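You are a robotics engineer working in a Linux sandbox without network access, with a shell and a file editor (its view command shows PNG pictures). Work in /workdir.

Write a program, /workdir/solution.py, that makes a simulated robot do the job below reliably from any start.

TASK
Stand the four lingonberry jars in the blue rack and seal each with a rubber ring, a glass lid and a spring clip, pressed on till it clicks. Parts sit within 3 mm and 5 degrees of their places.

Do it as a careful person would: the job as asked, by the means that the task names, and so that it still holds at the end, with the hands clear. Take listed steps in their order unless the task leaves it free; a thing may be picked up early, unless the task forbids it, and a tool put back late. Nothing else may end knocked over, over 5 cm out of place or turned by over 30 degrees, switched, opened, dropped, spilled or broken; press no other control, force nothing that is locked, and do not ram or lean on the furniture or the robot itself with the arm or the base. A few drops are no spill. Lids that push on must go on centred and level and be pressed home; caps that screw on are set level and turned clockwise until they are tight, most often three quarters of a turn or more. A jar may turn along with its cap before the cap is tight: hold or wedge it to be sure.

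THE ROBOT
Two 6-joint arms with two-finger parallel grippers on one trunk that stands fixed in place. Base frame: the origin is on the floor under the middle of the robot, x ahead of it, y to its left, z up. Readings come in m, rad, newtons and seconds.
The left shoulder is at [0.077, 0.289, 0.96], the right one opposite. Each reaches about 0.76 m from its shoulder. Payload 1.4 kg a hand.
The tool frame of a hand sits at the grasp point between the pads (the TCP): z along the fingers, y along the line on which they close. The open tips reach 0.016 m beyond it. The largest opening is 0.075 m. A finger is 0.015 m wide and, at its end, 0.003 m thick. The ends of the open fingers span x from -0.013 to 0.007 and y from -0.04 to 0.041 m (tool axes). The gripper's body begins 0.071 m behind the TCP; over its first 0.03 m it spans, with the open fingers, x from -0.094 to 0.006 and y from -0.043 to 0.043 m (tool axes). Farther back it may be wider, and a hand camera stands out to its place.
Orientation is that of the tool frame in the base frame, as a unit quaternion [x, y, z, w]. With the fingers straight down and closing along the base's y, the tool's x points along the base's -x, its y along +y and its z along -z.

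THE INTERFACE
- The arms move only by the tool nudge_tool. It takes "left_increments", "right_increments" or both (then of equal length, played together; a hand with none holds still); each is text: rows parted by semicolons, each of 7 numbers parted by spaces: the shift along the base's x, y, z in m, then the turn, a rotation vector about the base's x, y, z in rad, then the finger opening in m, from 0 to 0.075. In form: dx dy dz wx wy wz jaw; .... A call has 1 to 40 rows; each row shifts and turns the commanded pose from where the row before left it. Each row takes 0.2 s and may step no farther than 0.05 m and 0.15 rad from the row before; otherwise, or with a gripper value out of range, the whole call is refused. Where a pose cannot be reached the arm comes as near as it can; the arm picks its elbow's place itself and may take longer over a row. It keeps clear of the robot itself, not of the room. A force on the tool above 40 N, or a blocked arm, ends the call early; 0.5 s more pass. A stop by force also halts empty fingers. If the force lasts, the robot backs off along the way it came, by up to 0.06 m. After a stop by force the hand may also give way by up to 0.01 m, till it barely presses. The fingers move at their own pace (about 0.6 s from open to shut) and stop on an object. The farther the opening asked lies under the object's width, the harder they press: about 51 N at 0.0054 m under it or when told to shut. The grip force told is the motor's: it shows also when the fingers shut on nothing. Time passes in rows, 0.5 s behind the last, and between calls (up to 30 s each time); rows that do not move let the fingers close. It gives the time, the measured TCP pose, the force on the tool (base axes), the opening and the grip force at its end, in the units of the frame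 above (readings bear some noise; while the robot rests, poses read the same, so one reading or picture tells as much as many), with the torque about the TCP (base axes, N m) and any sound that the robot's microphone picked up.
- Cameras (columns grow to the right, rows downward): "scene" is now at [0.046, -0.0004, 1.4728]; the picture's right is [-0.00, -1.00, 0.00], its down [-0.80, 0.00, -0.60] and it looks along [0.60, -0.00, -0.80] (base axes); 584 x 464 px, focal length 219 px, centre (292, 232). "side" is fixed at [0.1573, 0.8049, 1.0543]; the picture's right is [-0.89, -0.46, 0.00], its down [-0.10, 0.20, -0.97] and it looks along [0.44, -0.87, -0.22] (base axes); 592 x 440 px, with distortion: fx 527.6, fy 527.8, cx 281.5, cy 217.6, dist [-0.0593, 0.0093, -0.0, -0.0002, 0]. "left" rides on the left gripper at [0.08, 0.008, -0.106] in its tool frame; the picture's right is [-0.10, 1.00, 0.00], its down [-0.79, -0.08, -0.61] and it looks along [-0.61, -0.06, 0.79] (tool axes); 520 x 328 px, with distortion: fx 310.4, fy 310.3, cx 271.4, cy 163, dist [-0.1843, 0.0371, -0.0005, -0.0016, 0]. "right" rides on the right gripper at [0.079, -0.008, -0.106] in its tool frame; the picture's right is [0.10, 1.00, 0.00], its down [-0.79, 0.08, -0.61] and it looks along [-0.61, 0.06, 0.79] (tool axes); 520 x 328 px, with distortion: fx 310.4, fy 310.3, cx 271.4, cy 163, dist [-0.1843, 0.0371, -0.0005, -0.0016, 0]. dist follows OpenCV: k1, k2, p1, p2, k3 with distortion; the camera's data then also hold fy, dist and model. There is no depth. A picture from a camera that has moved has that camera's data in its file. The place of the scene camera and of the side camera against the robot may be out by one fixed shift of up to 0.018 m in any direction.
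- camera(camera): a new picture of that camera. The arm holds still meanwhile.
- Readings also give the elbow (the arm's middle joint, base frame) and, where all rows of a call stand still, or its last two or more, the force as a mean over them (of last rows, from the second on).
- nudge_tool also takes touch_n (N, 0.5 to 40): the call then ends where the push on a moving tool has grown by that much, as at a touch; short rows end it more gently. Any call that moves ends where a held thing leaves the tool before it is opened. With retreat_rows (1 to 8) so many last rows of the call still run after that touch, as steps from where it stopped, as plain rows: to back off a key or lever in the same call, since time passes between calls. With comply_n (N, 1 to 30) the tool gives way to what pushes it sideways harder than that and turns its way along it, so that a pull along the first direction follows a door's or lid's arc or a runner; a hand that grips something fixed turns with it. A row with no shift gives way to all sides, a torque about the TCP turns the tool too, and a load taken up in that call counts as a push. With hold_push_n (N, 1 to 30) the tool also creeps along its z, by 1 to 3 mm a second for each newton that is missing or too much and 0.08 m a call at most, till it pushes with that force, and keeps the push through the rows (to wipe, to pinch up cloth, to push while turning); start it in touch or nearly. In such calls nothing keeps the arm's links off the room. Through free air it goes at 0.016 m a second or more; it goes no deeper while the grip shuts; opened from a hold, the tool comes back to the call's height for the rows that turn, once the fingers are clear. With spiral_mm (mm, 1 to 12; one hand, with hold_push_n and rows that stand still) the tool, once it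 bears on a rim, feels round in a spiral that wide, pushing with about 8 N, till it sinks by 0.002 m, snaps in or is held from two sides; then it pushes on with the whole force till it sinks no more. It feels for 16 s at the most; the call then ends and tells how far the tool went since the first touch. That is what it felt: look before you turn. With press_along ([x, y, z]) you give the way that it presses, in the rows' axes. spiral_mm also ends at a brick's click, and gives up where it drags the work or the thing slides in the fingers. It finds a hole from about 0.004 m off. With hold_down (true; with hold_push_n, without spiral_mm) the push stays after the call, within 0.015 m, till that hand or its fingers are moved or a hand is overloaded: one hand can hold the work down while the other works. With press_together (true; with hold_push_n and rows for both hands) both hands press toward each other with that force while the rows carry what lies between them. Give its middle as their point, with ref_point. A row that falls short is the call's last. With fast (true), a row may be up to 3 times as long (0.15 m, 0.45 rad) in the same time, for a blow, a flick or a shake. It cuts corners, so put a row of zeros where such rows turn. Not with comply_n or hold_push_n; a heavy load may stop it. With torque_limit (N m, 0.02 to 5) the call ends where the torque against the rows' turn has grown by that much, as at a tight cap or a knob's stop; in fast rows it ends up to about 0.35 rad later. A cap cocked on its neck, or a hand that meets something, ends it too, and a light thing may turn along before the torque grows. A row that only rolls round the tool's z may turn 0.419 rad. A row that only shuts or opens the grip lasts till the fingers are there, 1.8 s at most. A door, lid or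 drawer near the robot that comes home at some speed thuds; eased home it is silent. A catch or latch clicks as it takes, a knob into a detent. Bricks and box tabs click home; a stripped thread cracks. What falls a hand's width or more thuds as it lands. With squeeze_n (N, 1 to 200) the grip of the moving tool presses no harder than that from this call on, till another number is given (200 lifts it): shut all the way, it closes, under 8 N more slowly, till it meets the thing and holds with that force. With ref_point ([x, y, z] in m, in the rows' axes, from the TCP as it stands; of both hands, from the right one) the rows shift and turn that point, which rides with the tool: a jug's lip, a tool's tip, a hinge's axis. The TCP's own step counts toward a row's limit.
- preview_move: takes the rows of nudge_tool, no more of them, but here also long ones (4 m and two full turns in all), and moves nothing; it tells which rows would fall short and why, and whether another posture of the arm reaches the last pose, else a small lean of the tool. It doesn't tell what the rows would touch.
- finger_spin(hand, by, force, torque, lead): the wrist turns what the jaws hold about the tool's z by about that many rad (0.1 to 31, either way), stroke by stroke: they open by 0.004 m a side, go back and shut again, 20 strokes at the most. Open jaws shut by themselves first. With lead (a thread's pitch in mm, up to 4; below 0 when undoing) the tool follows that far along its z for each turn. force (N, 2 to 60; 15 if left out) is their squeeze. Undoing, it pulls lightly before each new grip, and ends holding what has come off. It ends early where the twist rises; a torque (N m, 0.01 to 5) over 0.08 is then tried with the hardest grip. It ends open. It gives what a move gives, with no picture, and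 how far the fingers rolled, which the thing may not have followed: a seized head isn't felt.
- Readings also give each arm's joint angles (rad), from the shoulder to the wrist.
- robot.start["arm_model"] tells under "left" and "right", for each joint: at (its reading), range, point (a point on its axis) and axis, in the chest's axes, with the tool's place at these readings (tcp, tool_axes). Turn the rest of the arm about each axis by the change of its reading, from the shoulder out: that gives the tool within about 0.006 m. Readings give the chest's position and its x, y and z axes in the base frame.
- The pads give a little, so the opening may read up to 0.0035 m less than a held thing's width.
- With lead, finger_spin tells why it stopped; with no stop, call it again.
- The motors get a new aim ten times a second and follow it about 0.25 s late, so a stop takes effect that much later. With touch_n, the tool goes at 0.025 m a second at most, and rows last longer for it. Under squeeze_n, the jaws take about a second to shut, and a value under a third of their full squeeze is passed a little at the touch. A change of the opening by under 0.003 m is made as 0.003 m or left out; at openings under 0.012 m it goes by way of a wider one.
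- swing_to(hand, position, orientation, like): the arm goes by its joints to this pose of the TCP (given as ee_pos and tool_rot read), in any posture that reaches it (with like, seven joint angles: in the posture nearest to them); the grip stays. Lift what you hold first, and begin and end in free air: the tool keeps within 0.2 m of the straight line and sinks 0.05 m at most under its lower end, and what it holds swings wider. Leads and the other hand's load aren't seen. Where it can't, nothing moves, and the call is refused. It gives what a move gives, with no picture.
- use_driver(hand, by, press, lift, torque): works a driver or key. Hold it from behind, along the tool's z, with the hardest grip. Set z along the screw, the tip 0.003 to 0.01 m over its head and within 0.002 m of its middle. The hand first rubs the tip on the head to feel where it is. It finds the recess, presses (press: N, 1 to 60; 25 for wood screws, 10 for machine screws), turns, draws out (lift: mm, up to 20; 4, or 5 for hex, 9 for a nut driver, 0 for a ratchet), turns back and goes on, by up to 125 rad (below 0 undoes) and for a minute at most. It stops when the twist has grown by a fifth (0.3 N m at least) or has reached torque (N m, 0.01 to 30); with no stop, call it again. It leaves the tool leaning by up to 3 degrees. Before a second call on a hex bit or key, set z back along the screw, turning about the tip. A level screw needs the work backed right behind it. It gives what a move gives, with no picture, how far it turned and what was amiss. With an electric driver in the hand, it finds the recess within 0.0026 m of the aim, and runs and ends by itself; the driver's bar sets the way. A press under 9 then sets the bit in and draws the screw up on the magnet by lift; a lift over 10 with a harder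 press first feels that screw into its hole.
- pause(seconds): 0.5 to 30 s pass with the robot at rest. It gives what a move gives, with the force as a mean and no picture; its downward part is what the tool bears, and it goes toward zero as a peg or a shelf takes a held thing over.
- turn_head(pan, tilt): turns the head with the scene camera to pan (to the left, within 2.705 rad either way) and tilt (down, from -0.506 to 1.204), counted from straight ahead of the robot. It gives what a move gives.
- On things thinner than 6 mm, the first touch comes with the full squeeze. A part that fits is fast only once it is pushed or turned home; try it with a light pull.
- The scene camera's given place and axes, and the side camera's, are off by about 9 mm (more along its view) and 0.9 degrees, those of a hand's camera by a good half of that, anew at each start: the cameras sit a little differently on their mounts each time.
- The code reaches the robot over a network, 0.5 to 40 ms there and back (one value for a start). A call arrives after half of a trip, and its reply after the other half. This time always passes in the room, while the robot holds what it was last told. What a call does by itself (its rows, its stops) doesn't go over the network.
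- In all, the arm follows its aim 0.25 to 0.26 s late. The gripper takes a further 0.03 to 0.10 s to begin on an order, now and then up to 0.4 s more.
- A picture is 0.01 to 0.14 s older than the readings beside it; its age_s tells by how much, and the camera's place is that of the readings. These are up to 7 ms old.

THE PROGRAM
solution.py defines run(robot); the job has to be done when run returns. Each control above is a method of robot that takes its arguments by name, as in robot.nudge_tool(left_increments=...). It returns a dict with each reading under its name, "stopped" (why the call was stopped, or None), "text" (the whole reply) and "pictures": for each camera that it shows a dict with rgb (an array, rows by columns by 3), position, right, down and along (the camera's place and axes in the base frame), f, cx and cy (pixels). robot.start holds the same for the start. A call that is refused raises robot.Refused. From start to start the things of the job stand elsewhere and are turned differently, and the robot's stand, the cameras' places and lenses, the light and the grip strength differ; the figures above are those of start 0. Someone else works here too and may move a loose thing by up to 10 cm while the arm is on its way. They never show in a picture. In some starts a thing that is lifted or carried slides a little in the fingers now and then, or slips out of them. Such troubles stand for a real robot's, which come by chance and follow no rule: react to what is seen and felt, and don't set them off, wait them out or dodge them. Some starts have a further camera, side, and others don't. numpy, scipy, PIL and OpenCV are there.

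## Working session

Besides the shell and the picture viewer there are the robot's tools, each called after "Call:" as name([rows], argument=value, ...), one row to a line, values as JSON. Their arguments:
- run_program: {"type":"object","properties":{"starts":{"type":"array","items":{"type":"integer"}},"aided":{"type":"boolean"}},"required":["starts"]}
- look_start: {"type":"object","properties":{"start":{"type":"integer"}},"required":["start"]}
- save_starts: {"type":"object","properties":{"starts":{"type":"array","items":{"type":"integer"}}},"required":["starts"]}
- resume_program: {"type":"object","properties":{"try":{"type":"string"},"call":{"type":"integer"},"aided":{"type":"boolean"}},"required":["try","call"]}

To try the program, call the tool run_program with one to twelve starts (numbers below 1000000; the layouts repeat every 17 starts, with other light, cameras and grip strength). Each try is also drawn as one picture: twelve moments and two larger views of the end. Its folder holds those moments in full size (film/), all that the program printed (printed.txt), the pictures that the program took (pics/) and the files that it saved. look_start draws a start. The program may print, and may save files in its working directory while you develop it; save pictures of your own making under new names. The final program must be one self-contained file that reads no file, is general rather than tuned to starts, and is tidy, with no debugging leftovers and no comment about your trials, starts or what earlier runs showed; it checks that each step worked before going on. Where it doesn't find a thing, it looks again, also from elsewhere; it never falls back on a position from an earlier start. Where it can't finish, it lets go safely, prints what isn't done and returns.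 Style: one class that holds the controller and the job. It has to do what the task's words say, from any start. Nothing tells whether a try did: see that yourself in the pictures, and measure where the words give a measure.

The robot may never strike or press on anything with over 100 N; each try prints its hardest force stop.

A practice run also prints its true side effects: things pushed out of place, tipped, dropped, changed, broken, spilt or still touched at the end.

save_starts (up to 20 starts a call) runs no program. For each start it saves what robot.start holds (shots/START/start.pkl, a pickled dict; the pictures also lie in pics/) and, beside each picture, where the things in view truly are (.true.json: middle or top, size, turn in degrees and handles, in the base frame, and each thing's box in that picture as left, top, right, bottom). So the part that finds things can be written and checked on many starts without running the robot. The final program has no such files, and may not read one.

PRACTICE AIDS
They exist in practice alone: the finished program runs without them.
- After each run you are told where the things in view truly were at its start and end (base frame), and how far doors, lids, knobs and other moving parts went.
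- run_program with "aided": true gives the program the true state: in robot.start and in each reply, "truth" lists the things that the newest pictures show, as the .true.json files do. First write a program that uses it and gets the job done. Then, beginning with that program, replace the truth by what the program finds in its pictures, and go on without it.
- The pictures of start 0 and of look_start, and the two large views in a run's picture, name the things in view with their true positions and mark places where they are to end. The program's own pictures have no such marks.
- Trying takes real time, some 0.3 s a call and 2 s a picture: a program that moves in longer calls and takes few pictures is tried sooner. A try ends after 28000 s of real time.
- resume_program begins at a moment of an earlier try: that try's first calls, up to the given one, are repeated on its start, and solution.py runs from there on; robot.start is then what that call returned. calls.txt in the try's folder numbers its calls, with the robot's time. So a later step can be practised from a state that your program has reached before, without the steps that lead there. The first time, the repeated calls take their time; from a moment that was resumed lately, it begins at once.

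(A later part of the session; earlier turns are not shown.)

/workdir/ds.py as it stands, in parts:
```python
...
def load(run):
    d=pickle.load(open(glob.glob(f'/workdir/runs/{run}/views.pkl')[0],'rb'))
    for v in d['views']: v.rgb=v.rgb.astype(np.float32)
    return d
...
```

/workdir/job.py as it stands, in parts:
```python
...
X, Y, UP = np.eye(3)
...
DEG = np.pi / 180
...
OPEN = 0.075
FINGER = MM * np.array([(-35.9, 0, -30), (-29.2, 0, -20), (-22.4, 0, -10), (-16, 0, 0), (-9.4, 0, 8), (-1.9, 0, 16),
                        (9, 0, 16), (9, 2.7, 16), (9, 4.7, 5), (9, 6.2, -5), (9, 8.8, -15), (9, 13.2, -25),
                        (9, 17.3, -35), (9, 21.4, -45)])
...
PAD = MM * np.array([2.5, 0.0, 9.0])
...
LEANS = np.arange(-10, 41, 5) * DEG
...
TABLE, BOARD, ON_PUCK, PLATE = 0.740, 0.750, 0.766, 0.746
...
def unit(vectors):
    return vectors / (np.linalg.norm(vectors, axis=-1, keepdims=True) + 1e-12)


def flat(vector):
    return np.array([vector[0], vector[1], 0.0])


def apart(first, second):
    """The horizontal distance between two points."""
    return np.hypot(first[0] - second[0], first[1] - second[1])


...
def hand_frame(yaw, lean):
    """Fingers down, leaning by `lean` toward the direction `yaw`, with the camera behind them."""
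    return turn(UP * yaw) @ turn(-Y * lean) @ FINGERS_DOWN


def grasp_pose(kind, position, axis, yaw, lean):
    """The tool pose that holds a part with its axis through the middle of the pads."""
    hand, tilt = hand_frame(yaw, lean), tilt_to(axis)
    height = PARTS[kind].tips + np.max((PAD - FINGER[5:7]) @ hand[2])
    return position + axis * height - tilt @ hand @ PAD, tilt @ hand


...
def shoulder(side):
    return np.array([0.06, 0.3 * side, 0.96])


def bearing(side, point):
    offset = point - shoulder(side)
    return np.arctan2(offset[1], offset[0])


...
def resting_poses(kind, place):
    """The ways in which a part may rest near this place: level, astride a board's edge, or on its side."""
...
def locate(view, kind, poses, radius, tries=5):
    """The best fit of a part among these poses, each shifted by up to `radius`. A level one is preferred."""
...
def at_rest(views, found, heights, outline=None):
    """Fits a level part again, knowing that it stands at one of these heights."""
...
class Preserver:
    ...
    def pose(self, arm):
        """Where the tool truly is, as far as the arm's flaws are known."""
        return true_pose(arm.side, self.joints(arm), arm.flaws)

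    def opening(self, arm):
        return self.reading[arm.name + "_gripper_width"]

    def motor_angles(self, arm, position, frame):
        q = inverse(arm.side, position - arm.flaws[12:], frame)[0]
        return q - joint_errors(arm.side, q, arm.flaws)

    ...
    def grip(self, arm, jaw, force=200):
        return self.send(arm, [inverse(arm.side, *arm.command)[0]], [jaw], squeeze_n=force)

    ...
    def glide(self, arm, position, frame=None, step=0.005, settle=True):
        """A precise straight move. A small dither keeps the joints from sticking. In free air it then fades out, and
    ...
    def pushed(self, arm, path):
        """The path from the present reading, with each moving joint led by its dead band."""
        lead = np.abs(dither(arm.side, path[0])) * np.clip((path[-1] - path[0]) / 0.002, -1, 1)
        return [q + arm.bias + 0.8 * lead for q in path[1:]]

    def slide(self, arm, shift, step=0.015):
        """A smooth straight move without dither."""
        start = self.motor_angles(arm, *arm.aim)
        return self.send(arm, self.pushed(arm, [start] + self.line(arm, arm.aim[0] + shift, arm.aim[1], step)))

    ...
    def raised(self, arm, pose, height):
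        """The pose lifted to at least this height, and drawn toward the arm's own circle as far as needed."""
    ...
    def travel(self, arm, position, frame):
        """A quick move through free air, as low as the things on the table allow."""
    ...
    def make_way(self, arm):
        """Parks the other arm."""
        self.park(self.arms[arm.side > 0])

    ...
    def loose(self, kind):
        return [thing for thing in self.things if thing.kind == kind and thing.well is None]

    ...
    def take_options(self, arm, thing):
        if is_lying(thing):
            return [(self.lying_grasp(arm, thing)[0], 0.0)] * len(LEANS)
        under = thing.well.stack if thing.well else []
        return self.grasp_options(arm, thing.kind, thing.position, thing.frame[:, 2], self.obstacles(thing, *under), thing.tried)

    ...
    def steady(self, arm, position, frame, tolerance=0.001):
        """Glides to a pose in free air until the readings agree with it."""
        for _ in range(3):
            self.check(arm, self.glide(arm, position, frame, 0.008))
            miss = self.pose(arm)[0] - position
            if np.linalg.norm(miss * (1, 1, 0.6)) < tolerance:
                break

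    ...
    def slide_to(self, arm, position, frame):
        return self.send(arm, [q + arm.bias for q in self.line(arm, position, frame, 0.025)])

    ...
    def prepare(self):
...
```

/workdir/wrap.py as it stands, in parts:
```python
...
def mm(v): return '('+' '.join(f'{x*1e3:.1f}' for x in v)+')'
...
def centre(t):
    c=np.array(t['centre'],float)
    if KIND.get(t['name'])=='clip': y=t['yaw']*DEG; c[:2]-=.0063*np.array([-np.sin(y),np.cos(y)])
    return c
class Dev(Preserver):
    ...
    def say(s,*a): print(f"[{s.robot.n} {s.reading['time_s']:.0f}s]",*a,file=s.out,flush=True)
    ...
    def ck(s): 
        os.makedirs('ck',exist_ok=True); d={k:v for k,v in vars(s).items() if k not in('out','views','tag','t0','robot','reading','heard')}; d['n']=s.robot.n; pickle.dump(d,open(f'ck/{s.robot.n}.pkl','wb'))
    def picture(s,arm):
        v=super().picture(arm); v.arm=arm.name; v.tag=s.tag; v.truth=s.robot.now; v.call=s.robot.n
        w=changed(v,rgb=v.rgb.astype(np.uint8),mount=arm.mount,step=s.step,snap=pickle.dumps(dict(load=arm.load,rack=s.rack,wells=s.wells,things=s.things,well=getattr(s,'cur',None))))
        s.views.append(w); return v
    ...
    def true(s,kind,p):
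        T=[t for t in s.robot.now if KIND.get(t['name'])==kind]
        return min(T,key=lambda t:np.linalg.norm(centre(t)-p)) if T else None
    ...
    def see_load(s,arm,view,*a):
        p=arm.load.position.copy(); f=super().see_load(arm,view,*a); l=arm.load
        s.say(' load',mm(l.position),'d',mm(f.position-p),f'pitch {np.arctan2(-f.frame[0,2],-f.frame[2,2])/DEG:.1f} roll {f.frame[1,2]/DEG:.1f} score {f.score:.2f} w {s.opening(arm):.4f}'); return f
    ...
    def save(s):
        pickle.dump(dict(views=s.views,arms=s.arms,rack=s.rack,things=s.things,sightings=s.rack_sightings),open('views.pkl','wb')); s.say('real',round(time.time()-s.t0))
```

```bash
cd /workdir
cat > rx.py <<'E'
"""ring experiments"""
from wrap import *
class RX(Dev):
    def setup(b,arm,th,depth=.012,lean=10,dx=0):
        b.make_way(arm); arm.jaw=OPEN; b.tag='take'; b.arm=arm; b.th=th
        def plan():
            o=b.take_options(arm,th); c=[x[0]+((l-lean*DEG)/(8*DEG))**2 for x,l in zip(o,LEANS)]; i=int(np.argmin(c)); return o[i][1],LEANS[i]
        yaw,l=plan(); b.lean=l
        p,f=grasp_pose('ring',th.position,UP,yaw,l); look=b.raised(arm,(p-f[:,2]*.05,f),0); b.travel(arm,*look); b.glide(arm,*look); v=b.picture(arm)
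        b.t0=b.true('ring',th.position)
        if b.t0['tilt']>2 or abs(b.t0['centre'][2]-.7675)>.002: return False
        fd=locate(v,'ring',resting_poses('ring',th.position),.02); fd=at_rest([v],fd,(ON_PUCK,))
        th.position=fd.position; p,f=grasp_pose('ring',th.position,UP,yaw,l); p=p+UP*(.009-depth)-unit(flat(f[:,0]))*dx
        b.steady(arm,p-f[:,2]*.022,f,.002); b.glide(arm,p,settle=False); b.p,b.f=p,f; b.tag='held'; b.e=b.pose(arm)[0]-p
        return True
    def tips(b): pos,fr=b.pose(b.arm); return pos[2]+np.min(FINGER[5:7]@fr[2])
    def st(b,n,pic=True):
        arm=b.arm; w=b.opening(arm); F=b.reading[arm.name+'_grasp_force']; pos,fr=b.pose(arm); X_=unit(flat(fr[:,0])); s=''
        if pic:
            b.picture(arm); t=b.true('ring',b.th.position); d=centre(t)-centre(b.t0); s=f"ring dx {d@X_*1e3:.0f} dy {d@fr[:,1]*1e3:.0f} dz {d[2]*1e3:.0f} tilt {t['tilt']:.0f} |"
        b.say(f"    {n}: {s} hand dx {(pos-b.p)@X_*1e3:.1f} dy {(pos-b.p)@fr[:,1]*1e3:.1f} tips {b.tips()*1e3:.1f} w {w*1e3:.1f} F {F}",'STOP' if b.reading['stopped'] else '')
    def send(s,arm,*a,**k): return Preserver.send(s,arm,*a,**k)
    def ramp(b,zs,jaws,**k):
        """rows with heights zs (relative to the present aim) and jaws"""
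        arm=b.arm; p,f=arm.aim; path=[b.motor_angles(arm,p+UP*z,f) for z in [0]+list(zs)]; arm.aim=(p+UP*zs[-1],f)
        return b.send(arm,b.pushed(arm,path),list(jaws),**k)
    def finish(b):
        arm=b.arm; th=b.th; f=b.f
        if abs(b.opening(arm)-.0254)<.005:
            v=b.picture(arm); t=b.true('ring',th.position); pos,fr=b.pose(arm); b.say(f'  HELD ring over tips {(t["centre"][2]-b.tips())*1e3:.1f} tilt {t["tilt"]}')
            arm.load=Record(thing=th,position=(np.array([*(pos+fr@PAD)[:2],t['centre'][2]-.0015])-pos)@fr,frame=fr.T@np.array([np.cross(fr[:,1],UP),fr[:,1],UP]).T)
            b.see_load(arm,v); ld=arm.load.position; arm.load=None
            goal=th.position-f@ld; goal[2]=ON_PUCK+.0045+.003-np.min(FINGER[5:7]@f[2]); b.steady(arm,goal+UP*.008,f); b.steady(arm,goal,f,.0007); b.grip(arm,.05)
        b.grip(arm,OPEN); arm.aim=b.pose(arm); b.slide(arm,UP*.035)
def drive(robot,variants,ck=None,per=3):
    b=RX(robot,ck)
    try:
        if not ck: b.prepare(); b.ck()
        k=int(os.getcwd().split('start')[-1]) if not ck else 0
        for th in sorted(b.loose('ring'),key=lambda t:t.position[1]):
            arm=b.arms[int(th.position[1]<b.rack.position[1])]
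            for i in range(per):
                name,kw,fn=variants[k%len(variants)]
                if not b.setup(arm,th,**kw): break
                k+=1; b.say(f'{name} {kw} {arm.name} lean {b.lean/DEG:.0f} err {mm(b.e)}'); fn(b); b.finish()
    except Exception: b.say(traceback.format_exc())
    finally: b.save()
E
cat > solution.py <<'E'
import os; os.environ['OMP_NUM_THREADS']=os.environ['OPENBLAS_NUM_THREADS']='1'
import sys; sys.path.insert(0,'/workdir')
from rx import *
def V(jaw,force):
    def fn(b):
        b.grip(b.arm,.064); b.grip(b.arm,jaw,force); b.st('grip',False)
        b.ramp([.003,.006,.009,.012],[jaw]*4); b.st('lift')
        b.grip(b.arm,jaw,force); b.st('wait')
    return f'jaw {jaw} force {force}',dict(depth=.012),fn
def run(robot): drive(robot,[V(.0575,200),V(.0565,200),V(.0555,200),V(.054,3),V(.0505,3)])
E
ls runs/036_start1/ck
```

```text
47.pkl
```

Call:
run_program(starts=[0], aided=true)

```text
start 0: the program crashed; ended at 213 s after 158 calls; force stops 0; side effects: none; picture: runs/037_start0/film.png
truly, at the start (base frame, m): preserving rack middle [0.513, -0.068, 0.759], turned -87.0 degrees; lingonberry jar middle [0.678, 0.33, 0.768], turned 80.0 degrees; rubber ring middle [0.56, 0.13, 0.767], turned -90.0 degrees; glass lid middle [0.64, 0.208, 0.746], turned -118.0 degrees; lingonberry jar middle [0.636, -0.449, 0.776], turned 135.0 degrees; rubber ring middle [0.551, -0.249, 0.767], turned -87.0 degrees; glass lid middle [0.578, -0.322, 0.756], turned 74.0 degrees; lingonberry jar middle [0.392, 0.347, 0.786], turned -90.0 degrees; rubber ring middle [0.39, 0.13, 0.767], turned -90.0 degrees; glass lid middle [0.475, 0.33, 0.756], turned -90.0 degrees; lingonberry jar middle [0.393, -0.459, 0.786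], turned -87.0 degrees; rubber ring middle [0.381, -0.259, 0.767], turned -87.0 degrees; glass lid middle [0.478, -0.454, 0.756], turned -87.0 degrees; spring clip middle [0.468, 0.217, 0.772], turned 122.0 degrees; spring clip middle [0.472, -0.251, 0.772], turned -62.0 degrees; spring clip middle [0.359, 0.205, 0.77], turned -115.0 degrees
truly, at the end (base frame, m): preserving rack middle [0.513, -0.068, 0.759], turned -87.0 degrees; lingonberry jar middle [0.678, 0.33, 0.768], turned 80.0 degrees; rubber ring middle [0.562, 0.133, 0.769], turned -88.0 degrees; glass lid middle [0.64, 0.208, 0.746], turned -118.0 degrees; lingonberry jar middle [0.636, -0.449, 0.776], turned 135.0 degrees; rubber ring middle [0.556, -0.247, 0.768], turned -88.0 degrees; glass lid middle [0.578, -0.322, 0.756], turned 74.0 degrees; lingonberry jar middle [0.392, 0.348, 0.786], turned -90.0 degrees; rubber ring middle [0.382, 0.136, 0.766], turned -98.0 degrees; glass lid middle [0.475, 0.331, 0.756], turned -90.0 degrees; lingonberry jar middle [0.393, -0.459, 0.786], turned -87.0 degrees; rubber ring middle [0.381, -0.259, 0.767], turned -91.0 degrees; glass lid middle [0.478, -0.454, 0.756], turned -87.0 degrees; spring clip middle [0.468, 0.218, 0.772], turned 122.0 degrees; spring clip middle [0.472, -0.251, 0.772], turned -62.0 degrees; spring clip middle [0.359, 0.206, 0.77], turned -115.0 degrees
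Traceback (most recent call last):
  File "solution.py", line 10, in run
    def run(robot): drive(robot,[V(.0575,200),V(.0565,200),V(.0555,200),V(.054,3),V(.0505,3)])
                    ~~~~~^^^^^^^^^^^^^^^^^^^^^^^^^^^^^^^^^^^^^^^^^^^^^^^^^^^^^^^^^^^^^^^^^^^^^
  File "/workdir/rx.py", line 47, in drive
    finally: b.save()
             ~~~~~~^^
  File "/workdir/wrap.py", line 66, in save
    pickle.dump(dict(views=s.views,arms=s.arms,rack=s.rack,things=s.things,sightings=s.rack_sightings),open('views.pkl','wb')); s.say('real',round(time.time()-s.t0))
                                                                                                                                                   ~~~~~~~~~~~^~~~~
TypeError: unsupported operand type(s) for -: 'float' and 'dict'
```

```bash
cd /workdir && cut -c1-150 $(ls -d runs/* | tail -1)/out.txt
```

```text
[52 84s] jaw 0.0575 force 200 {'depth': 0.012} right lean 10 err (0.2 -0.6 0.6)
[54 85s]     grip:  hand dx -0.2 dy -0.7 tips 754.6 w 58.1 F 0.1 
[56 87s]     lift: ring dx 0 dy 0 dz 0 tilt 0 | hand dx -0.8 dy -0.5 tips 764.6 w 58.1 F 0.0 
[58 87s]     wait: ring dx 0 dy 0 dz 0 tilt 0 | hand dx -0.9 dy -0.8 tips 764.7 w 58.1 F 0.1 
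[65 98s] jaw 0.0565 force 200 {'depth': 0.012} right lean 10 err (0.4 -0.2 1.1)
[67 100s]     grip:  hand dx -0.2 dy -0.1 tips 755.1 w 57.0 F 4.9 
[69 102s]     lift: ring dx -1 dy -0 dz 6 tilt 1 | hand dx -1.0 dy -0.2 tips 764.1 w 56.2 F 0.4 STOP
[71 102s]     wait: ring dx -1 dy -0 dz 6 tilt 1 | hand dx -1.0 dy -0.2 tips 764.1 w 56.2 F 0.4 
[78 113s] jaw 0.0555 force 200 {'depth': 0.012} right lean 10 err (0.6 0.1 1.6)
[80 115s]     grip:  hand dx -0.6 dy 0.2 tips 755.5 w 56.7 F 13.5 
[82 117s]     lift: ring dx 2 dy 0 dz 8 tilt 10 | hand dx -1.1 dy -0.0 tips 764.0 w 54.0 F 0.8 STOP
[84 118s]     wait: ring dx 2 dy 0 dz 7 tilt 8 | hand dx -1.2 dy 0.1 tips 764.1 w 54.0 F 0.1 
[91 130s] jaw 0.054 force 3 {'depth': 0.012} right lean 10 err (1.6 0.4 3.1)
[93 132s]     grip:  hand dx -0.6 dy 0.6 tips 757.0 w 57.5 F 1.4 
[95 133s]     lift: ring dx -1 dy 2 dz 4 tilt 5 | hand dx -1.8 dy 0.9 tips 767.0 w 56.7 F 7.5 
[97 135s]     wait: ring dx -2 dy 5 dz 1 tilt 17 | hand dx -1.7 dy 2.2 tips 768.9 w 52.9 F 0.1 STOP
[108 155s] jaw 0.0505 force 3 {'depth': 0.012} left lean 15 err (-1.7 0.1 1.0)
[110 157s]     grip:  hand dx 1.8 dy -0.9 tips 754.9 w 57.5 F 2.7 
[112 159s]     lift: ring dx -1 dy 1 dz 6 tilt 9 | hand dx -1.1 dy -0.6 tips 770.0 w 54.5 F 11.9 
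[114 161s]     wait: ring dx -1 dy 3 dz 2 tilt 12 | hand dx -0.9 dy -0.7 tips 770.2 w 49.4 F 0.7 STOP
[124 177s] jaw 0.0575 force 200 {'depth': 0.012} left lean 10 err (0.3 -1.0 1.5)
[126 179s]     grip:  hand dx -0.6 dy -0.4 tips 755.2 w 58.1 F 0.0 
[128 180s]     lift: ring dx 1 dy -1 dz 0 tilt 0 | hand dx 0.4 dy -0.7 tips 766.0 w 58.1 F 0.0 
[130 181s]     wait: ring dx 1 dy -1 dz 0 tilt 0 | hand dx 0.4 dy -0.6 tips 766.0 w 58.1 F 0.1 
[137 192s] jaw 0.0565 force 200 {'depth': 0.012} left lean 10 err (0.1 0.1 1.9)
[139 193s]     grip:  hand dx -0.1 dy 0.1 tips 755.8 w 57.0 F 5.5 
[141 195s]     lift: ring dx 0 dy 1 dz 4 tilt 2 | hand dx 0.4 dy 0.5 tips 764.6 w 55.9 F 0.1 STOP
[143 196s]     wait: ring dx 0 dy 1 dz 3 tilt 2 | hand dx 0.3 dy 0.4 tips 764.7 w 56.7 F 3.8 
[150 206s] jaw 0.0555 force 200 {'depth': 0.012} left lean 10 err (0.1 0.6 1.7)
[152 209s]     grip:  hand dx -1.0 dy -0.2 tips 755.2 w 56.7 F 13.2 
[154 210s]     lift: ring dx 4 dy 0 dz 11 tilt 16 | hand dx -0.1 dy -0.3 tips 763.9 w 54.0 F 1.1 STOP
[156 211s]     wait: ring dx 4 dy 0 dz 9 tilt 16 | hand dx -0.1 dy -0.3 tips 764.0 w 54.0 F 0.0 
```

```bash
cd /workdir && sed -i 's/b\.t0\b/b.r0/g' rx.py
cat > solution.py <<'E'
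import os; os.environ['OMP_NUM_THREADS']=os.environ['OPENBLAS_NUM_THREADS']='1'
import sys; sys.path.insert(0,'/workdir')
from rx import *
def V(jaw,mode):
    def fn(b):
        b.grip(b.arm,.064); b.grip(b.arm,jaw); b.st('grip',False)
        goal=b.arm.aim[0]+UP*.026
        ok=b.ramp([.005,.010,.015,.020,.026],[jaw]*5); b.st('lift',mode!='quick')
        if not ok: d=goal[2]-b.arm.aim[0][2]; b.ramp([d/2,d],[jaw]*2); b.st('more',mode!='quick')
        if mode=='hold':
            for i in range(2): b.reading=b.robot.pause(seconds=1.5); b.st('wait')
        b.grip(b.arm,0); b.st('shut')
    return f'jaw {jaw} {mode}',dict(depth=.014),fn
def run(robot): drive(robot,[V(.0565,'quick'),V(.0565,'hold'),V(.0568,'quick'),V(.0562,'quick')])
E
```

```text
(no output)
```

Call:
run_program(starts=[0], aided=true)

```text
start 0: the program ran to its end; ended at 225 s after 161 calls; force stops 0; side effects: none; picture: runs/038_start0/film.png
truly, at the start (base frame, m): preserving rack middle [0.513, -0.068, 0.759], turned -87.0 degrees; lingonberry jar middle [0.678, 0.33, 0.768], turned 80.0 degrees; rubber ring middle [0.56, 0.13, 0.767], turned -90.0 degrees; glass lid middle [0.64, 0.208, 0.746], turned -118.0 degrees; lingonberry jar middle [0.636, -0.449, 0.776], turned 135.0 degrees; rubber ring middle [0.551, -0.249, 0.767], turned -87.0 degrees; glass lid middle [0.578, -0.322, 0.756], turned 74.0 degrees; lingonberry jar middle [0.392, 0.347, 0.786], turned -90.0 degrees; rubber ring middle [0.39, 0.13, 0.767], turned -90.0 degrees; glass lid middle [0.475, 0.33, 0.756], turned -90.0 degrees; lingonberry jar middle [0.393, -0.459, 0.786], turned -87.0 degrees; rubber ring middle [0.381, -0.259, 0.767], turned -87.0 degrees; glass lid middle [0.478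, -0.454, 0.756], turned -87.0 degrees; spring clip middle [0.468, 0.217, 0.772], turned 122.0 degrees; spring clip middle [0.472, -0.251, 0.772], turned -62.0 degrees; spring clip middle [0.359, 0.205, 0.77], turned -115.0 degrees
truly, at the end (base frame, m): preserving rack middle [0.513, -0.068, 0.759], turned -87.0 degrees; lingonberry jar middle [0.678, 0.33, 0.768], turned 80.0 degrees; rubber ring middle [0.561, 0.128, 0.769], turned -88.0 degrees; glass lid middle [0.64, 0.208, 0.746], turned -118.0 degrees; lingonberry jar middle [0.636, -0.449, 0.776], turned 135.0 degrees; rubber ring middle [0.552, -0.247, 0.769], turned -90.0 degrees; glass lid middle [0.579, -0.321, 0.756], turned 74.0 degrees; lingonberry jar middle [0.392, 0.347, 0.786], turned -90.0 degrees; rubber ring middle [0.388, 0.132, 0.769], turned -90.0 degrees; glass lid middle [0.475, 0.33, 0.756], turned -90.0 degrees; lingonberry jar middle [0.393, -0.458, 0.786], turned -87.0 degrees; rubber ring middle [0.383, -0.257, 0.769], turned -88.0 degrees; glass lid middle [0.478, -0.453, 0.756], turned -87.0 degrees; spring clip middle [0.468, 0.218, 0.772], turned 122.0 degrees; spring clip middle [0.472, -0.25, 0.772], turned -62.0 degrees; spring clip middle [0.359, 0.206, 0.77], turned -115.0 degrees
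```

```bash
cd /workdir && cut -c1-150 $(ls -d runs/* | tail -1)/out.txt
```

```text
[52 83s] jaw 0.0565 quick {'depth': 0.014} right lean 10 err (0.4 0.2 1.9)
[54 85s]     grip:  hand dx -0.6 dy -0.0 tips 753.5 w 57.0 F 5.2 
[55 87s]     lift:  hand dx -1.9 dy 0.4 tips 767.5 w 55.9 F 0.2 STOP
[56 88s]     more:  hand dx -3.0 dy 0.5 tips 777.0 w 55.9 F 0.0 
[58 89s]     shut: ring dx -2 dy 1 dz 2 tilt 6 | hand dx -3.8 dy 0.3 tips 778.4 w 0.0 F 39.6 
[68 105s] jaw 0.0565 hold {'depth': 0.014} right lean 10 err (3.7 -0.1 3.7)
[70 107s]     grip:  hand dx -3.1 dy -0.0 tips 755.7 w 57.0 F 4.8 
[72 108s]     lift: ring dx -0 dy 1 dz 3 tilt 1 | hand dx -3.7 dy 0.6 tips 767.6 w 56.4 F 2.0 STOP
[74 109s]     more: ring dx 0 dy 1 dz 0 tilt 0 | hand dx -5.4 dy 1.8 tips 780.9 w 55.9 F 0.1 
[76 112s]     wait: ring dx 0 dy 1 dz 0 tilt 0 | hand dx -5.6 dy 2.0 tips 781.2 w 55.9 F 0.0 
[78 114s]     wait: ring dx 0 dy 1 dz 0 tilt 0 | hand dx -5.9 dy 2.2 tips 781.5 w 55.9 F 0.0 
[80 115s]     shut: ring dx 0 dy 1 dz 0 tilt 0 | hand dx -6.5 dy 2.4 tips 783.2 w 0.0 F 38.5 
[88 128s] jaw 0.0568 quick {'depth': 0.014} right lean 10 err (1.9 0.6 3.1)
[90 130s]     grip:  hand dx -1.4 dy 0.8 tips 754.9 w 57.0 F 3.6 
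[91 132s]     lift:  hand dx -0.9 dy 0.5 tips 773.9 w 56.4 F 1.0 STOP
[92 133s]     more:  hand dx -0.7 dy 0.1 tips 775.4 w 56.4 F 0.3 
[94 134s]     shut: ring dx -0 dy 2 dz 2 tilt 6 | hand dx -1.4 dy 0.6 tips 777.0 w 0.0 F 39.3 
[106 157s] jaw 0.0562 quick {'depth': 0.014} left lean 15 err (-1.7 -0.4 1.4)
[108 159s]     grip:  hand dx 1.4 dy -0.6 tips 753.0 w 57.2 F 5.8 
[109 160s]     lift:  hand dx -0.2 dy -1.4 tips 767.9 w 56.2 F 1.0 STOP
[110 161s]     more:  hand dx 2.9 dy -3.5 tips 776.9 w 55.9 F 0.1 
[112 162s]     shut: ring dx -0 dy -1 dz 0 tilt 0 | hand dx 0.9 dy -3.8 tips 783.7 w 0.0 F 39.9 
[120 176s] jaw 0.0565 quick {'depth': 0.014} left lean 15 err (1.0 0.0 -0.9)
[122 178s]     grip:  hand dx -1.2 dy 0.5 tips 751.2 w 56.2 F 48.3 STOP
[123 180s]     lift:  hand dx -2.4 dy 0.6 tips 776.2 w 56.7 F 0.1 
[125 181s]     shut: ring dx 0 dy 1 dz 0 tilt 0 | hand dx -2.5 dy -0.4 tips 778.6 w 0.0 F 39.1 
[132 192s] jaw 0.0565 hold {'depth': 0.014} left lean 15 err (-0.1 -1.8 0.0)
[134 194s]     grip:  hand dx -0.5 dy -1.3 tips 751.4 w 57.0 F 4.9 
[136 196s]     lift: ring dx 0 dy -0 dz 7 tilt 2 | hand dx -0.9 dy -1.4 tips 763.9 w 56.2 F 0.6 STOP
[138 197s]     more: ring dx -1 dy -1 dz 21 tilt 2 | hand dx -2.4 dy -0.6 tips 778.0 w 56.2 F 1.2 
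[140 199s]     wait: ring dx -1 dy -1 dz 21 tilt 2 | hand dx -2.6 dy -0.4 tips 778.8 w 56.2 F 0.1 
[142 201s]     wait: ring dx -1 dy -1 dz 21 tilt 2 | hand dx -2.7 dy -0.5 tips 779.2 w 56.2 F 0.5 
[144 202s]     shut: ring dx -2 dy -2 dz 2 tilt 8 | hand dx -3.7 dy -0.4 tips 784.2 w 0.0 F 39.2 
[151 214s] jaw 0.0568 quick {'depth': 0.014} left lean 10 err (0.8 -1.1 2.5)
[153 216s]     grip:  hand dx -1.3 dy -0.2 tips 753.9 w 56.4 F 48.2 STOP
[154 218s]     lift:  hand dx -1.3 dy -0.5 tips 779.2 w 56.4 F 0.0 
[156 219s]     shut: ring dx 3 dy 0 dz 2 tilt 10 | hand dx -1.9 dy -0.2 tips 779.9 w 0.0 F 39.2 
[161 225s] real 260
```

```bash
cd /workdir && sed -n '120,124p;151,154p' runs/038_start0/calls.txt | cut -c1-420; ls runs/038_start0 | head -20
```

```text
120 176.1 s nudge_tool
121 177.0 s nudge_tool
122 178.2 s nudge_tool
123 179.7 s nudge_tool
124 180.8 s nudge_tool
151 214.5 s nudge_tool
152 215.2 s nudge_tool
153 216.4 s nudge_tool
154 217.9 s nudge_tool
calls.txt
ck
film
film.png
out.txt
pics
printed.txt
solution.py
views.pkl
```

```bash
cd /workdir
cat > solution.py <<'E'
import os; os.environ['OMP_NUM_THREADS']=os.environ['OPENBLAS_NUM_THREADS']='1'
import sys; sys.path.insert(0,'/workdir')
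from rx import *
V=[(j,s) for s in ('slow','fast','snap') for j in (.0565,.0569,.0572)]
def run(robot):
    b=RX(robot)
    try:
        b.prepare(); b.ck(); k=int(os.getcwd().split('start')[-1])
        for th in sorted(b.loose('ring'),key=lambda t:t.position[1]):
            arm=b.arms[int(th.position[1]<b.rack.position[1])]
            if not b.setup(arm,th,depth=.014): continue
            b.say('RING',arm.name,f'lean {b.lean/DEG:.0f}'); carried=0
            for i in range(9):
                jaw,speed=V[k%len(V)]; k+=1
                if i: b.glide(arm,b.p,settle=False)
                e=b.pose(arm)[0]-b.p; t0=b.tips()
                b.grip(arm,jaw); w,F,st=b.opening(arm),b.reading[arm.name+'_grasp_force'],b.reading['stopped']
                goal=b.p[2]+.026
                zs={'slow':np.arange(1,14)*.002,'fast':[.026],'snap':[.045]}[speed]
                ok=b.ramp(zs,[jaw]*len(zs)); t1=b.tips()
                if not ok and t1<.776: d=goal-b.arm.aim[0][2]; b.ramp([d/2,d],[jaw]*2)
                def rel():
                    b.picture(arm); t=b.true('ring',th.position); return t,(t['centre'][2]-b.tips())*1e3
                t,over=rel(); d=centre(t)-centre(b.r0); held=d[2]>.006
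                s=f"{jaw} {speed} e{mm(e)} w{w*1e3:.1f} F{F} {st or ''} stop {int(not ok)} tips {t0*1e3:.0f}>{t1*1e3:.0f} w{b.opening(arm)*1e3:.1f} "+(f"HELD {over:.0f}" if held else f"lost {mm(d)}")+f" tilt {t['tilt']:.0f}"
                if held and carried<2:
                    carried+=1; p,f=arm.aim; side=unit(flat(shoulder(arm.side)-p))
                    b.slide_to(arm,*b.raised(arm,(p+side*.05,f),.87)); b.glide(arm,arm.aim[0]+UP*.005); b.slide_to(arm,b.p+UP*.04,f); b.glide(arm,b.p+UP*.026)
                    t,over=rel(); s+=f" | carried {over:.0f} tilt {t['tilt']:.0f} w{b.opening(arm)*1e3:.1f}"; held=t['centre'][2]>.774
                    if not held and apart(centre(t),centre(b.r0))>.006: b.say(s); break
                b.say(s)
                if held:
                    b.glide(arm,b.p+UP*.02); b.glide(arm,b.p+UP*.002,settle=False)
                elif t['tilt']>14 or apart(centre(t),centre(b.r0))>.006: break
                b.grip(arm,OPEN)
            b.grip(arm,OPEN); arm.aim=b.pose(arm); b.slide(arm,UP*.035)
    except Exception: b.say(traceback.format_exc())
    finally: b.save()
E
```

```text
(no output)
```

Call:
run_program(starts=[0], aided=true)

```text
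start 0: the program ran to its end; ended at 226 s after 148 calls; force stops 0; side effects: none; picture: runs/039_start0/film.png
truly, at the start (base frame, m): preserving rack middle [0.513, -0.068, 0.759], turned -87.0 degrees; lingonberry jar middle [0.678, 0.33, 0.768], turned 80.0 degrees; rubber ring middle [0.56, 0.13, 0.767], turned -90.0 degrees; glass lid middle [0.64, 0.208, 0.746], turned -118.0 degrees; lingonberry jar middle [0.636, -0.449, 0.776], turned 135.0 degrees; rubber ring middle [0.551, -0.249, 0.767], turned -87.0 degrees; glass lid middle [0.578, -0.322, 0.756], turned 74.0 degrees; lingonberry jar middle [0.392, 0.347, 0.786], turned -90.0 degrees; rubber ring middle [0.39, 0.13, 0.767], turned -90.0 degrees; glass lid middle [0.475, 0.33, 0.756], turned -90.0 degrees; lingonberry jar middle [0.393, -0.459, 0.786], turned -87.0 degrees; rubber ring middle [0.381, -0.259, 0.767], turned -87.0 degrees; glass lid middle [0.478, -0.454, 0.756], turned -87.0 degrees; spring clip middle [0.468, 0.217, 0.772], turned 122.0 degrees; spring clip middle [0.472, -0.251, 0.772], turned -62.0 degrees; spring clip middle [0.359, 0.205, 0.77], turned -115.0 degrees
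truly, at the end (base frame, m): preserving rack middle [0.513, -0.068, 0.759], turned -87.0 degrees; lingonberry jar middle [0.678, 0.33, 0.768], turned 80.0 degrees; rubber ring middle [0.568, 0.125, 0.766], turned -98.0 degrees; glass lid middle [0.64, 0.208, 0.746], turned -118.0 degrees; lingonberry jar middle [0.636, -0.449, 0.776], turned 135.0 degrees; rubber ring middle [0.544, -0.248, 0.768], turned -91.0 degrees; glass lid middle [0.577, -0.322, 0.756], turned 74.0 degrees; lingonberry jar middle [0.392, 0.347, 0.786], turned -90.0 degrees; rubber ring middle [0.364, 0.143, 0.764], turned -94.0 degrees; glass lid middle [0.475, 0.33, 0.756], turned -90.0 degrees; lingonberry jar middle [0.392, -0.459, 0.786], turned -86.0 degrees; rubber ring middle [0.38, -0.269, 0.766], turned -109.0 degrees; glass lid middle [0.477, -0.454, 0.756], turned -86.0 degrees; spring clip middle [0.549, 0.233, 0.772], turned 107.0 degrees; spring clip middle [0.471, -0.251, 0.772], turned -61.0 degrees; spring clip middle [0.359, 0.205, 0.77], turned -115.0 degrees
```

```bash
cd /workdir && cut -d']' -f2- $(ls -d runs/* | tail -1)/out.txt | cut -c1-190
```

```text
 RING right lean 10
 0.0565 slow e(0.4 -0.2 1.7) w57.0 F4.5  stop 1 tips 754>760 w56.2 HELD 8 tilt 2 | carried 8 tilt 2 w56.2
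 0.0569 slow e(1.3 -0.3 0.6) w57.2 F1.2  stop 0 tips 753>777 w57.0 HELD 7 tilt 2 | carried 7 tilt 2 w57.0
 0.0572 slow e(0.2 -0.1 1.0) w57.0 F0.2  stop 0 tips 753>778 w57.0 lost (1.0 -7.0 0.0) tilt 33
 RING right lean 10
 0.0565 fast e(-2.6 0.6 0.9) w56.4 F50.0 stopped in row 1 (right hand): the held thing left the tool; the commanded pose is now the measured one stop 0 tips 753>778 w56.4 lost (-5.0 1.0 2.0)
 0.0569 fast e(-0.5 -0.6 3.6) w57.2 F1.1  stop 0 tips 756>773 w57.0 HELD 10 tilt 7 | carried 11 tilt 7 w57.0
 0.0572 fast e(-0.1 0.1 1.1) w57.0 F0.6  stop 0 tips 753>777 w57.0 HELD 15 tilt 10 | carried 16 tilt 10 w57.0
 0.0565 snap e(0.1 0.3 0.6) w56.7 F4.4  stop 1 tips 753>796 w55.9 lost (-7.0 1.0 1.0) tilt 20
 RING left lean 15
 0.0569 snap e(-0.5 -0.5 1.7) w56.4 F47.0  stop 0 tips 754>802 w57.2 lost (8.0 -5.0 -1.0) tilt 32
 RING left lean 10
 0.0572 snap e(-0.3 0.9 0.8) w57.5 F2.1  stop 0 tips 752>799 w57.0 HELD 11 tilt 3 | carried -13 tilt 27 w57.0
 real 302
```

```bash
cd /workdir
cat > solution.py <<'E'
import os; os.environ['OMP_NUM_THREADS']=os.environ['OPENBLAS_NUM_THREADS']='1'
import sys; sys.path.insert(0,'/workdir')
from rx import *
V=[(j,s) for s in (1,2) for j in (.0565,.0568)]
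def run(robot):
    b=RX(robot)
    try:
        b.prepare(); b.ck(); k=int(os.getcwd().split('start')[-1])
        for th in sorted(b.loose('ring'),key=lambda t:t.position[1]):
            arm=b.arms[int(th.position[1]<b.rack.position[1])]
            if not b.setup(arm,th,depth=.013): continue
            b.say('RING',arm.name,f'lean {b.lean/DEG:.0f}'); carried=0
            for i in range(6):
                jaw,speed=V[k%len(V)]; k+=1
                if i: b.glide(arm,b.p,settle=False)
                e=b.pose(arm)[0]-b.p; t0=b.tips(); log=''; j=jaw
                for _ in range(4):
                    b.grip(arm,j+.0035); b.grip(arm,j); w,F=b.opening(arm),b.reading[arm.name+'_grasp_force']; log+=f'{F:.1f}/'
                    if .9<F<6.5: break
                    if F<30: j+=.0002*np.sign(F-3)
                goal=b.p[2]+.024
                zs=np.arange(speed,12.1,speed)*.001
                ok=b.ramp(zs,[j]*len(zs)); t1=b.tips()
                d=goal-b.arm.aim[0][2]; n=int(d/.003)+1; ok2=b.ramp(np.arange(1,n+1)*d/n,[j]*n)
                def rel():
                    b.picture(arm); t=b.true('ring',th.position); return t,(t['centre'][2]-b.tips())*1e3
                t,over=rel(); d=centre(t)-centre(b.r0); held=d[2]>.006
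                s=f"{jaw*1e3:.1f} v{speed} e({e[0]*1e3:.0f} {e[1]*1e3:.0f}) F{log} {'s' if not ok else '-'}{'s' if not ok2 else '-'} {t0*1e3:.0f}>{t1*1e3:.0f} w{b.opening(arm)*1e3:.1f} "+(f"HELD {over:.0f}" if held else f"lost {mm(d)}")+f" t{t['tilt']:.0f}"
                if held and carried<2:
                    carried+=1; p,f=arm.aim; b.slide(arm,UP*.03); up=b.raised(arm,(b.p,f),.87); b.slide_to(arm,*up)
                    b.travel(arm,*b.raised(arm,(flat(b.rack.position)+UP*.88-X*.05,hand_frame(bearing(arm.side,b.rack.position),b.lean)),0)); b.glide(arm,arm.aim[0]+UP*.005); b.travel(arm,*up); b.slide_to(arm,b.p+UP*.04,f); b.glide(arm,b.p+UP*.026)
                    t,over=rel(); s+=f" | carried {over:.0f} t{t['tilt']:.0f}"; held=t['centre'][2]>.774
                    if not held and apart(centre(t),centre(b.r0))>.006: b.say(s); break
                b.say(s)
                if held:
                    b.glide(arm,b.p+UP*.02); b.glide(arm,b.p+UP*.002,settle=False)
                elif t['tilt']>14 or apart(centre(t),centre(b.r0))>.006: break
                b.grip(arm,OPEN)
            b.grip(arm,OPEN); arm.aim=b.pose(arm); b.slide(arm,UP*.035)
    except Exception: b.say(traceback.format_exc())
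    finally: b.save()
E
```

```text
(no output)
```

Call:
run_program(starts=[1,2], aided=true)

```text
start 1: the program ran to its end; ended at 250 s after 167 calls; force stops 0; side effects: none; picture: runs/040_start1/film.png
truly, at the start (base frame, m): preserving rack middle [0.395, -0.014, 0.759], turned -100.0 degrees; lingonberry jar middle [0.47, 0.406, 0.786], turned -69.0 degrees; rubber ring middle [0.46, 0.18, 0.767], turned -90.0 degrees; glass lid middle [0.499, 0.248, 0.756], turned 28.0 degrees; lingonberry jar middle [0.476, -0.397, 0.786], turned 101.0 degrees; rubber ring middle [0.46, -0.2, 0.767], turned -90.0 degrees; glass lid middle [0.496, -0.264, 0.756], turned 50.0 degrees; lingonberry jar middle [0.353, 0.49, 0.768], turned 1.0 degrees; rubber ring middle [0.29, 0.18, 0.767], turned -90.0 degrees; glass lid middle [0.361, 0.161, 0.756], turned 85.0 degrees; lingonberry jar middle [0.272, -0.379, 0.786], turned 162.0 degrees; rubber ring middle [0.29, -0.2, 0.767], turned -90.0 degrees; glass lid middle [0.375, -0.4, 0.756], turned -90.0 degrees; spring clip middle [0.4, 0.286, 0.772], turned 87.0 degrees; spring clip middle [0.381, -0.197, 0.772], turned -65.0 degrees; spring clip middle [0.283, 0.302, 0.772], turned -13.0 degrees
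truly, at the end (base frame, m): preserving rack middle [0.395, -0.014, 0.759], turned -100.0 degrees; lingonberry jar middle [0.471, 0.406, 0.786], turned -69.0 degrees; rubber ring middle [0.466, 0.179, 0.768], turned -89.0 degrees; glass lid middle [0.5, 0.248, 0.756], turned 28.0 degrees; lingonberry jar middle [0.476, -0.397, 0.786], turned 101.0 degrees; rubber ring middle [0.453, -0.206, 0.766], turned -84.0 degrees; glass lid middle [0.496, -0.264, 0.756], turned 50.0 degrees; lingonberry jar middle [0.353, 0.49, 0.768], turned 1.0 degrees; rubber ring middle [0.287, 0.176, 0.767], turned -92.0 degrees; glass lid middle [0.362, 0.161, 0.756], turned 85.0 degrees; lingonberry jar middle [0.272, -0.379, 0.786], turned 162.0 degrees; rubber ring middle [0.284, -0.203, 0.767], turned -86.0 degrees; glass lid middle [0.375, -0.4, 0.756], turned -90.0 degrees; spring clip middle [0.401, 0.287, 0.772], turned 87.0 degrees; spring clip middle [0.381, -0.197, 0.772], turned -65.0 degrees; spring clip middle [0.283, 0.303, 0.772], turned -13.0 degrees

start 2: the program ran to its end; ended at 422 s after 291 calls; force stops 0; side effects: none; picture: runs/040_start2/film.png
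truly, at the start (base frame, m): preserving rack middle [0.43, 0.096, 0.759], turned -98.0 degrees; lingonberry jar middle [0.557, 0.508, 0.786], turned -81.0 degrees; rubber ring middle [0.553, 0.289, 0.767], turned -93.0 degrees; glass lid middle [0.539, 0.41, 0.756], turned 178.0 degrees; lingonberry jar middle [0.573, -0.301, 0.786], turned -111.0 degrees; rubber ring middle [0.56, -0.1, 0.767], turned -90.0 degrees; glass lid middle [0.619, -0.207, 0.753], turned 161.0 degrees; lingonberry jar middle [0.358, 0.506, 0.786], turned 0.0 degrees; rubber ring middle [0.383, 0.298, 0.767], turned -93.0 degrees; glass lid middle [0.479, 0.493, 0.756], turned -93.0 degrees; lingonberry jar middle [0.384, -0.411, 0.768], turned -173.0 degrees; rubber ring middle [0.39, -0.1, 0.767], turned -90.0 degrees; glass lid middle [0.475, -0.3, 0.756], turned -90.0 degrees; spring clip middle [0.474, 0.293, 0.772], turned -93.0 degrees; spring clip middle [0.439, -0.212, 0.772], turned 176.0 degrees; spring clip middle [0.354, 0.42, 0.77], turned -73.0 degrees
truly, at the end (base frame, m): preserving rack middle [0.43, 0.096, 0.759], turned -98.0 degrees; lingonberry jar middle [0.558, 0.508, 0.786], turned -81.0 degrees; rubber ring middle [0.562, 0.286, 0.766], turned -103.0 degrees; glass lid middle [0.539, 0.41, 0.756], turned 178.0 degrees; lingonberry jar middle [0.573, -0.302, 0.786], turned -111.0 degrees; rubber ring middle [0.559, -0.108, 0.766], turned -78.0 degrees; glass lid middle [0.619, -0.208, 0.753], turned 162.0 degrees; lingonberry jar middle [0.358, 0.506, 0.786], turned 0.0 degrees; rubber ring middle [0.39, 0.299, 0.766], turned -92.0 degrees; glass lid middle [0.479, 0.493, 0.756], turned -93.0 degrees; lingonberry jar middle [0.384, -0.411, 0.768], turned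 -173.0 degrees; rubber ring middle [0.39, -0.1, 0.767], turned -98.0 degrees; glass lid middle [0.475, -0.301, 0.756], turned -90.0 degrees; spring clip middle [0.474, 0.293, 0.772], turned -93.0 degrees; spring clip middle [0.439, -0.212, 0.772], turned 176.0 degrees; spring clip middle [0.354, 0.42, 0.77], turned -73.0 degrees
```

```bash
cd /workdir && for d in $(ls -d runs/040*); do cut -d']' -f2- $d/out.txt | cut -c1-190; done
```

```text
 RING right lean 10
 56.8 v1 e(-0 -0) F56.4/4.6/ ss 754>758 w56.5 HELD 11 t2 | carried -13 t31
 RING right lean 15
 56.5 v2 e(0 -1) F3.1/ s- 752>763 w56.5 HELD 10 t3 | carried 10 t3
 56.8 v2 e(-0 -1) F1.7/ -- 753>765 w57.0 HELD 8 t2 | carried -12 t33
 RING left lean 10
 56.5 v1 e(-1 -2) F5.8/ ss 754>759 w56.0 lost (4.0 -2.0 2.0) t14
 56.8 v1 e(3 -1) F0.0/0.0/0.1/0.0/ -- 760>766 w56.0 lost (5.0 -2.0 1.0) t23
 RING left lean 10
 56.5 v2 e(2 -0) F4.8/ s- 755>763 w56.0 HELD 2 t2 | carried 2 t2
 56.8 v2 e(-1 0) F0.1/0.1/0.1/0.1/ -- 752>765 w56.0 lost (-3.0 -4.0 0.0) t33
 real 325
 RING right lean 10
 56.5 v2 e(-1 -0) F5.1/ ss 755>762 w56.2 HELD 8 t3 | carried 8 t3
 56.8 v2 e(0 1) F1.9/ -- 754>764 w56.9 HELD 8 t3 | carried 8 t3
 56.5 v1 e(-1 1) F5.5/ s- 753>758 w56.2 HELD 4 t12
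 56.8 v1 e(2 1) F1.3/ -- 757>764 w57.2 HELD 6 t4
 56.5 v2 e(2 2) F4.7/ s- 756>765 w56.2 lost (0.0 0.0 0.0) t0
 56.8 v2 e(2 1) F0.1/0.0/4.5/ s- 756>763 w56.2 lost (0.0 0.0 0.0) t0
 RING right lean 15
 56.5 v1 e(0 0) F5.6/ ss 756>761 w56.2 HELD 6 t2 | carried 4 t2
 56.8 v1 e(0 1) F1.7/ -- 753>766 w56.9 HELD 9 t2 | carried 10 t2
 56.5 v2 e(1 -0) F5.3/ s- 754>759 w56.2 lost (0.0 -1.0 0.0) t0
 56.8 v2 e(2 0) F1.1/ -- 755>764 w57.2 HELD 13 t1
 56.5 v1 e(1 1) F5.7/ ss 753>758 w56.2 HELD 9 t9
 56.8 v1 e(-1 -0) F0.1/0.2/0.0/0.1/ -- 754>764 w56.2 lost (-1.0 -8.0 -1.0) t32
 RING left lean 15
 56.5 v2 e(-3 1) F5.9/ ss 755>759 w56.2 lost (8.0 -3.0 -1.0) t32
 RING left lean 10
 56.8 v2 e(0 0) F14.7/2.0/ -- 754>765 w56.9 lost (0.0 0.0 0.0) t0
 56.5 v1 e(2 1) F57.9/4.5/ ss 753>758 w56.5 lost (0.0 0.0 4.0) t2
 56.8 v1 e(1 1) F2.5/ ss 753>759 w56.5 HELD 8 t1 | carried 6 t1
 56.5 v2 e(-1 0) F5.4/ ss 754>760 w56.2 HELD 7 t3 | carried 7 t4
 56.8 v2 e(-2 -0) F55.5/4.5/ s- 753>762 w56.2 HELD 10 t9
 56.5 v1 e(0 -0) F5.5/ s- 753>764 w56.2 HELD 13 t20
 real 601
```

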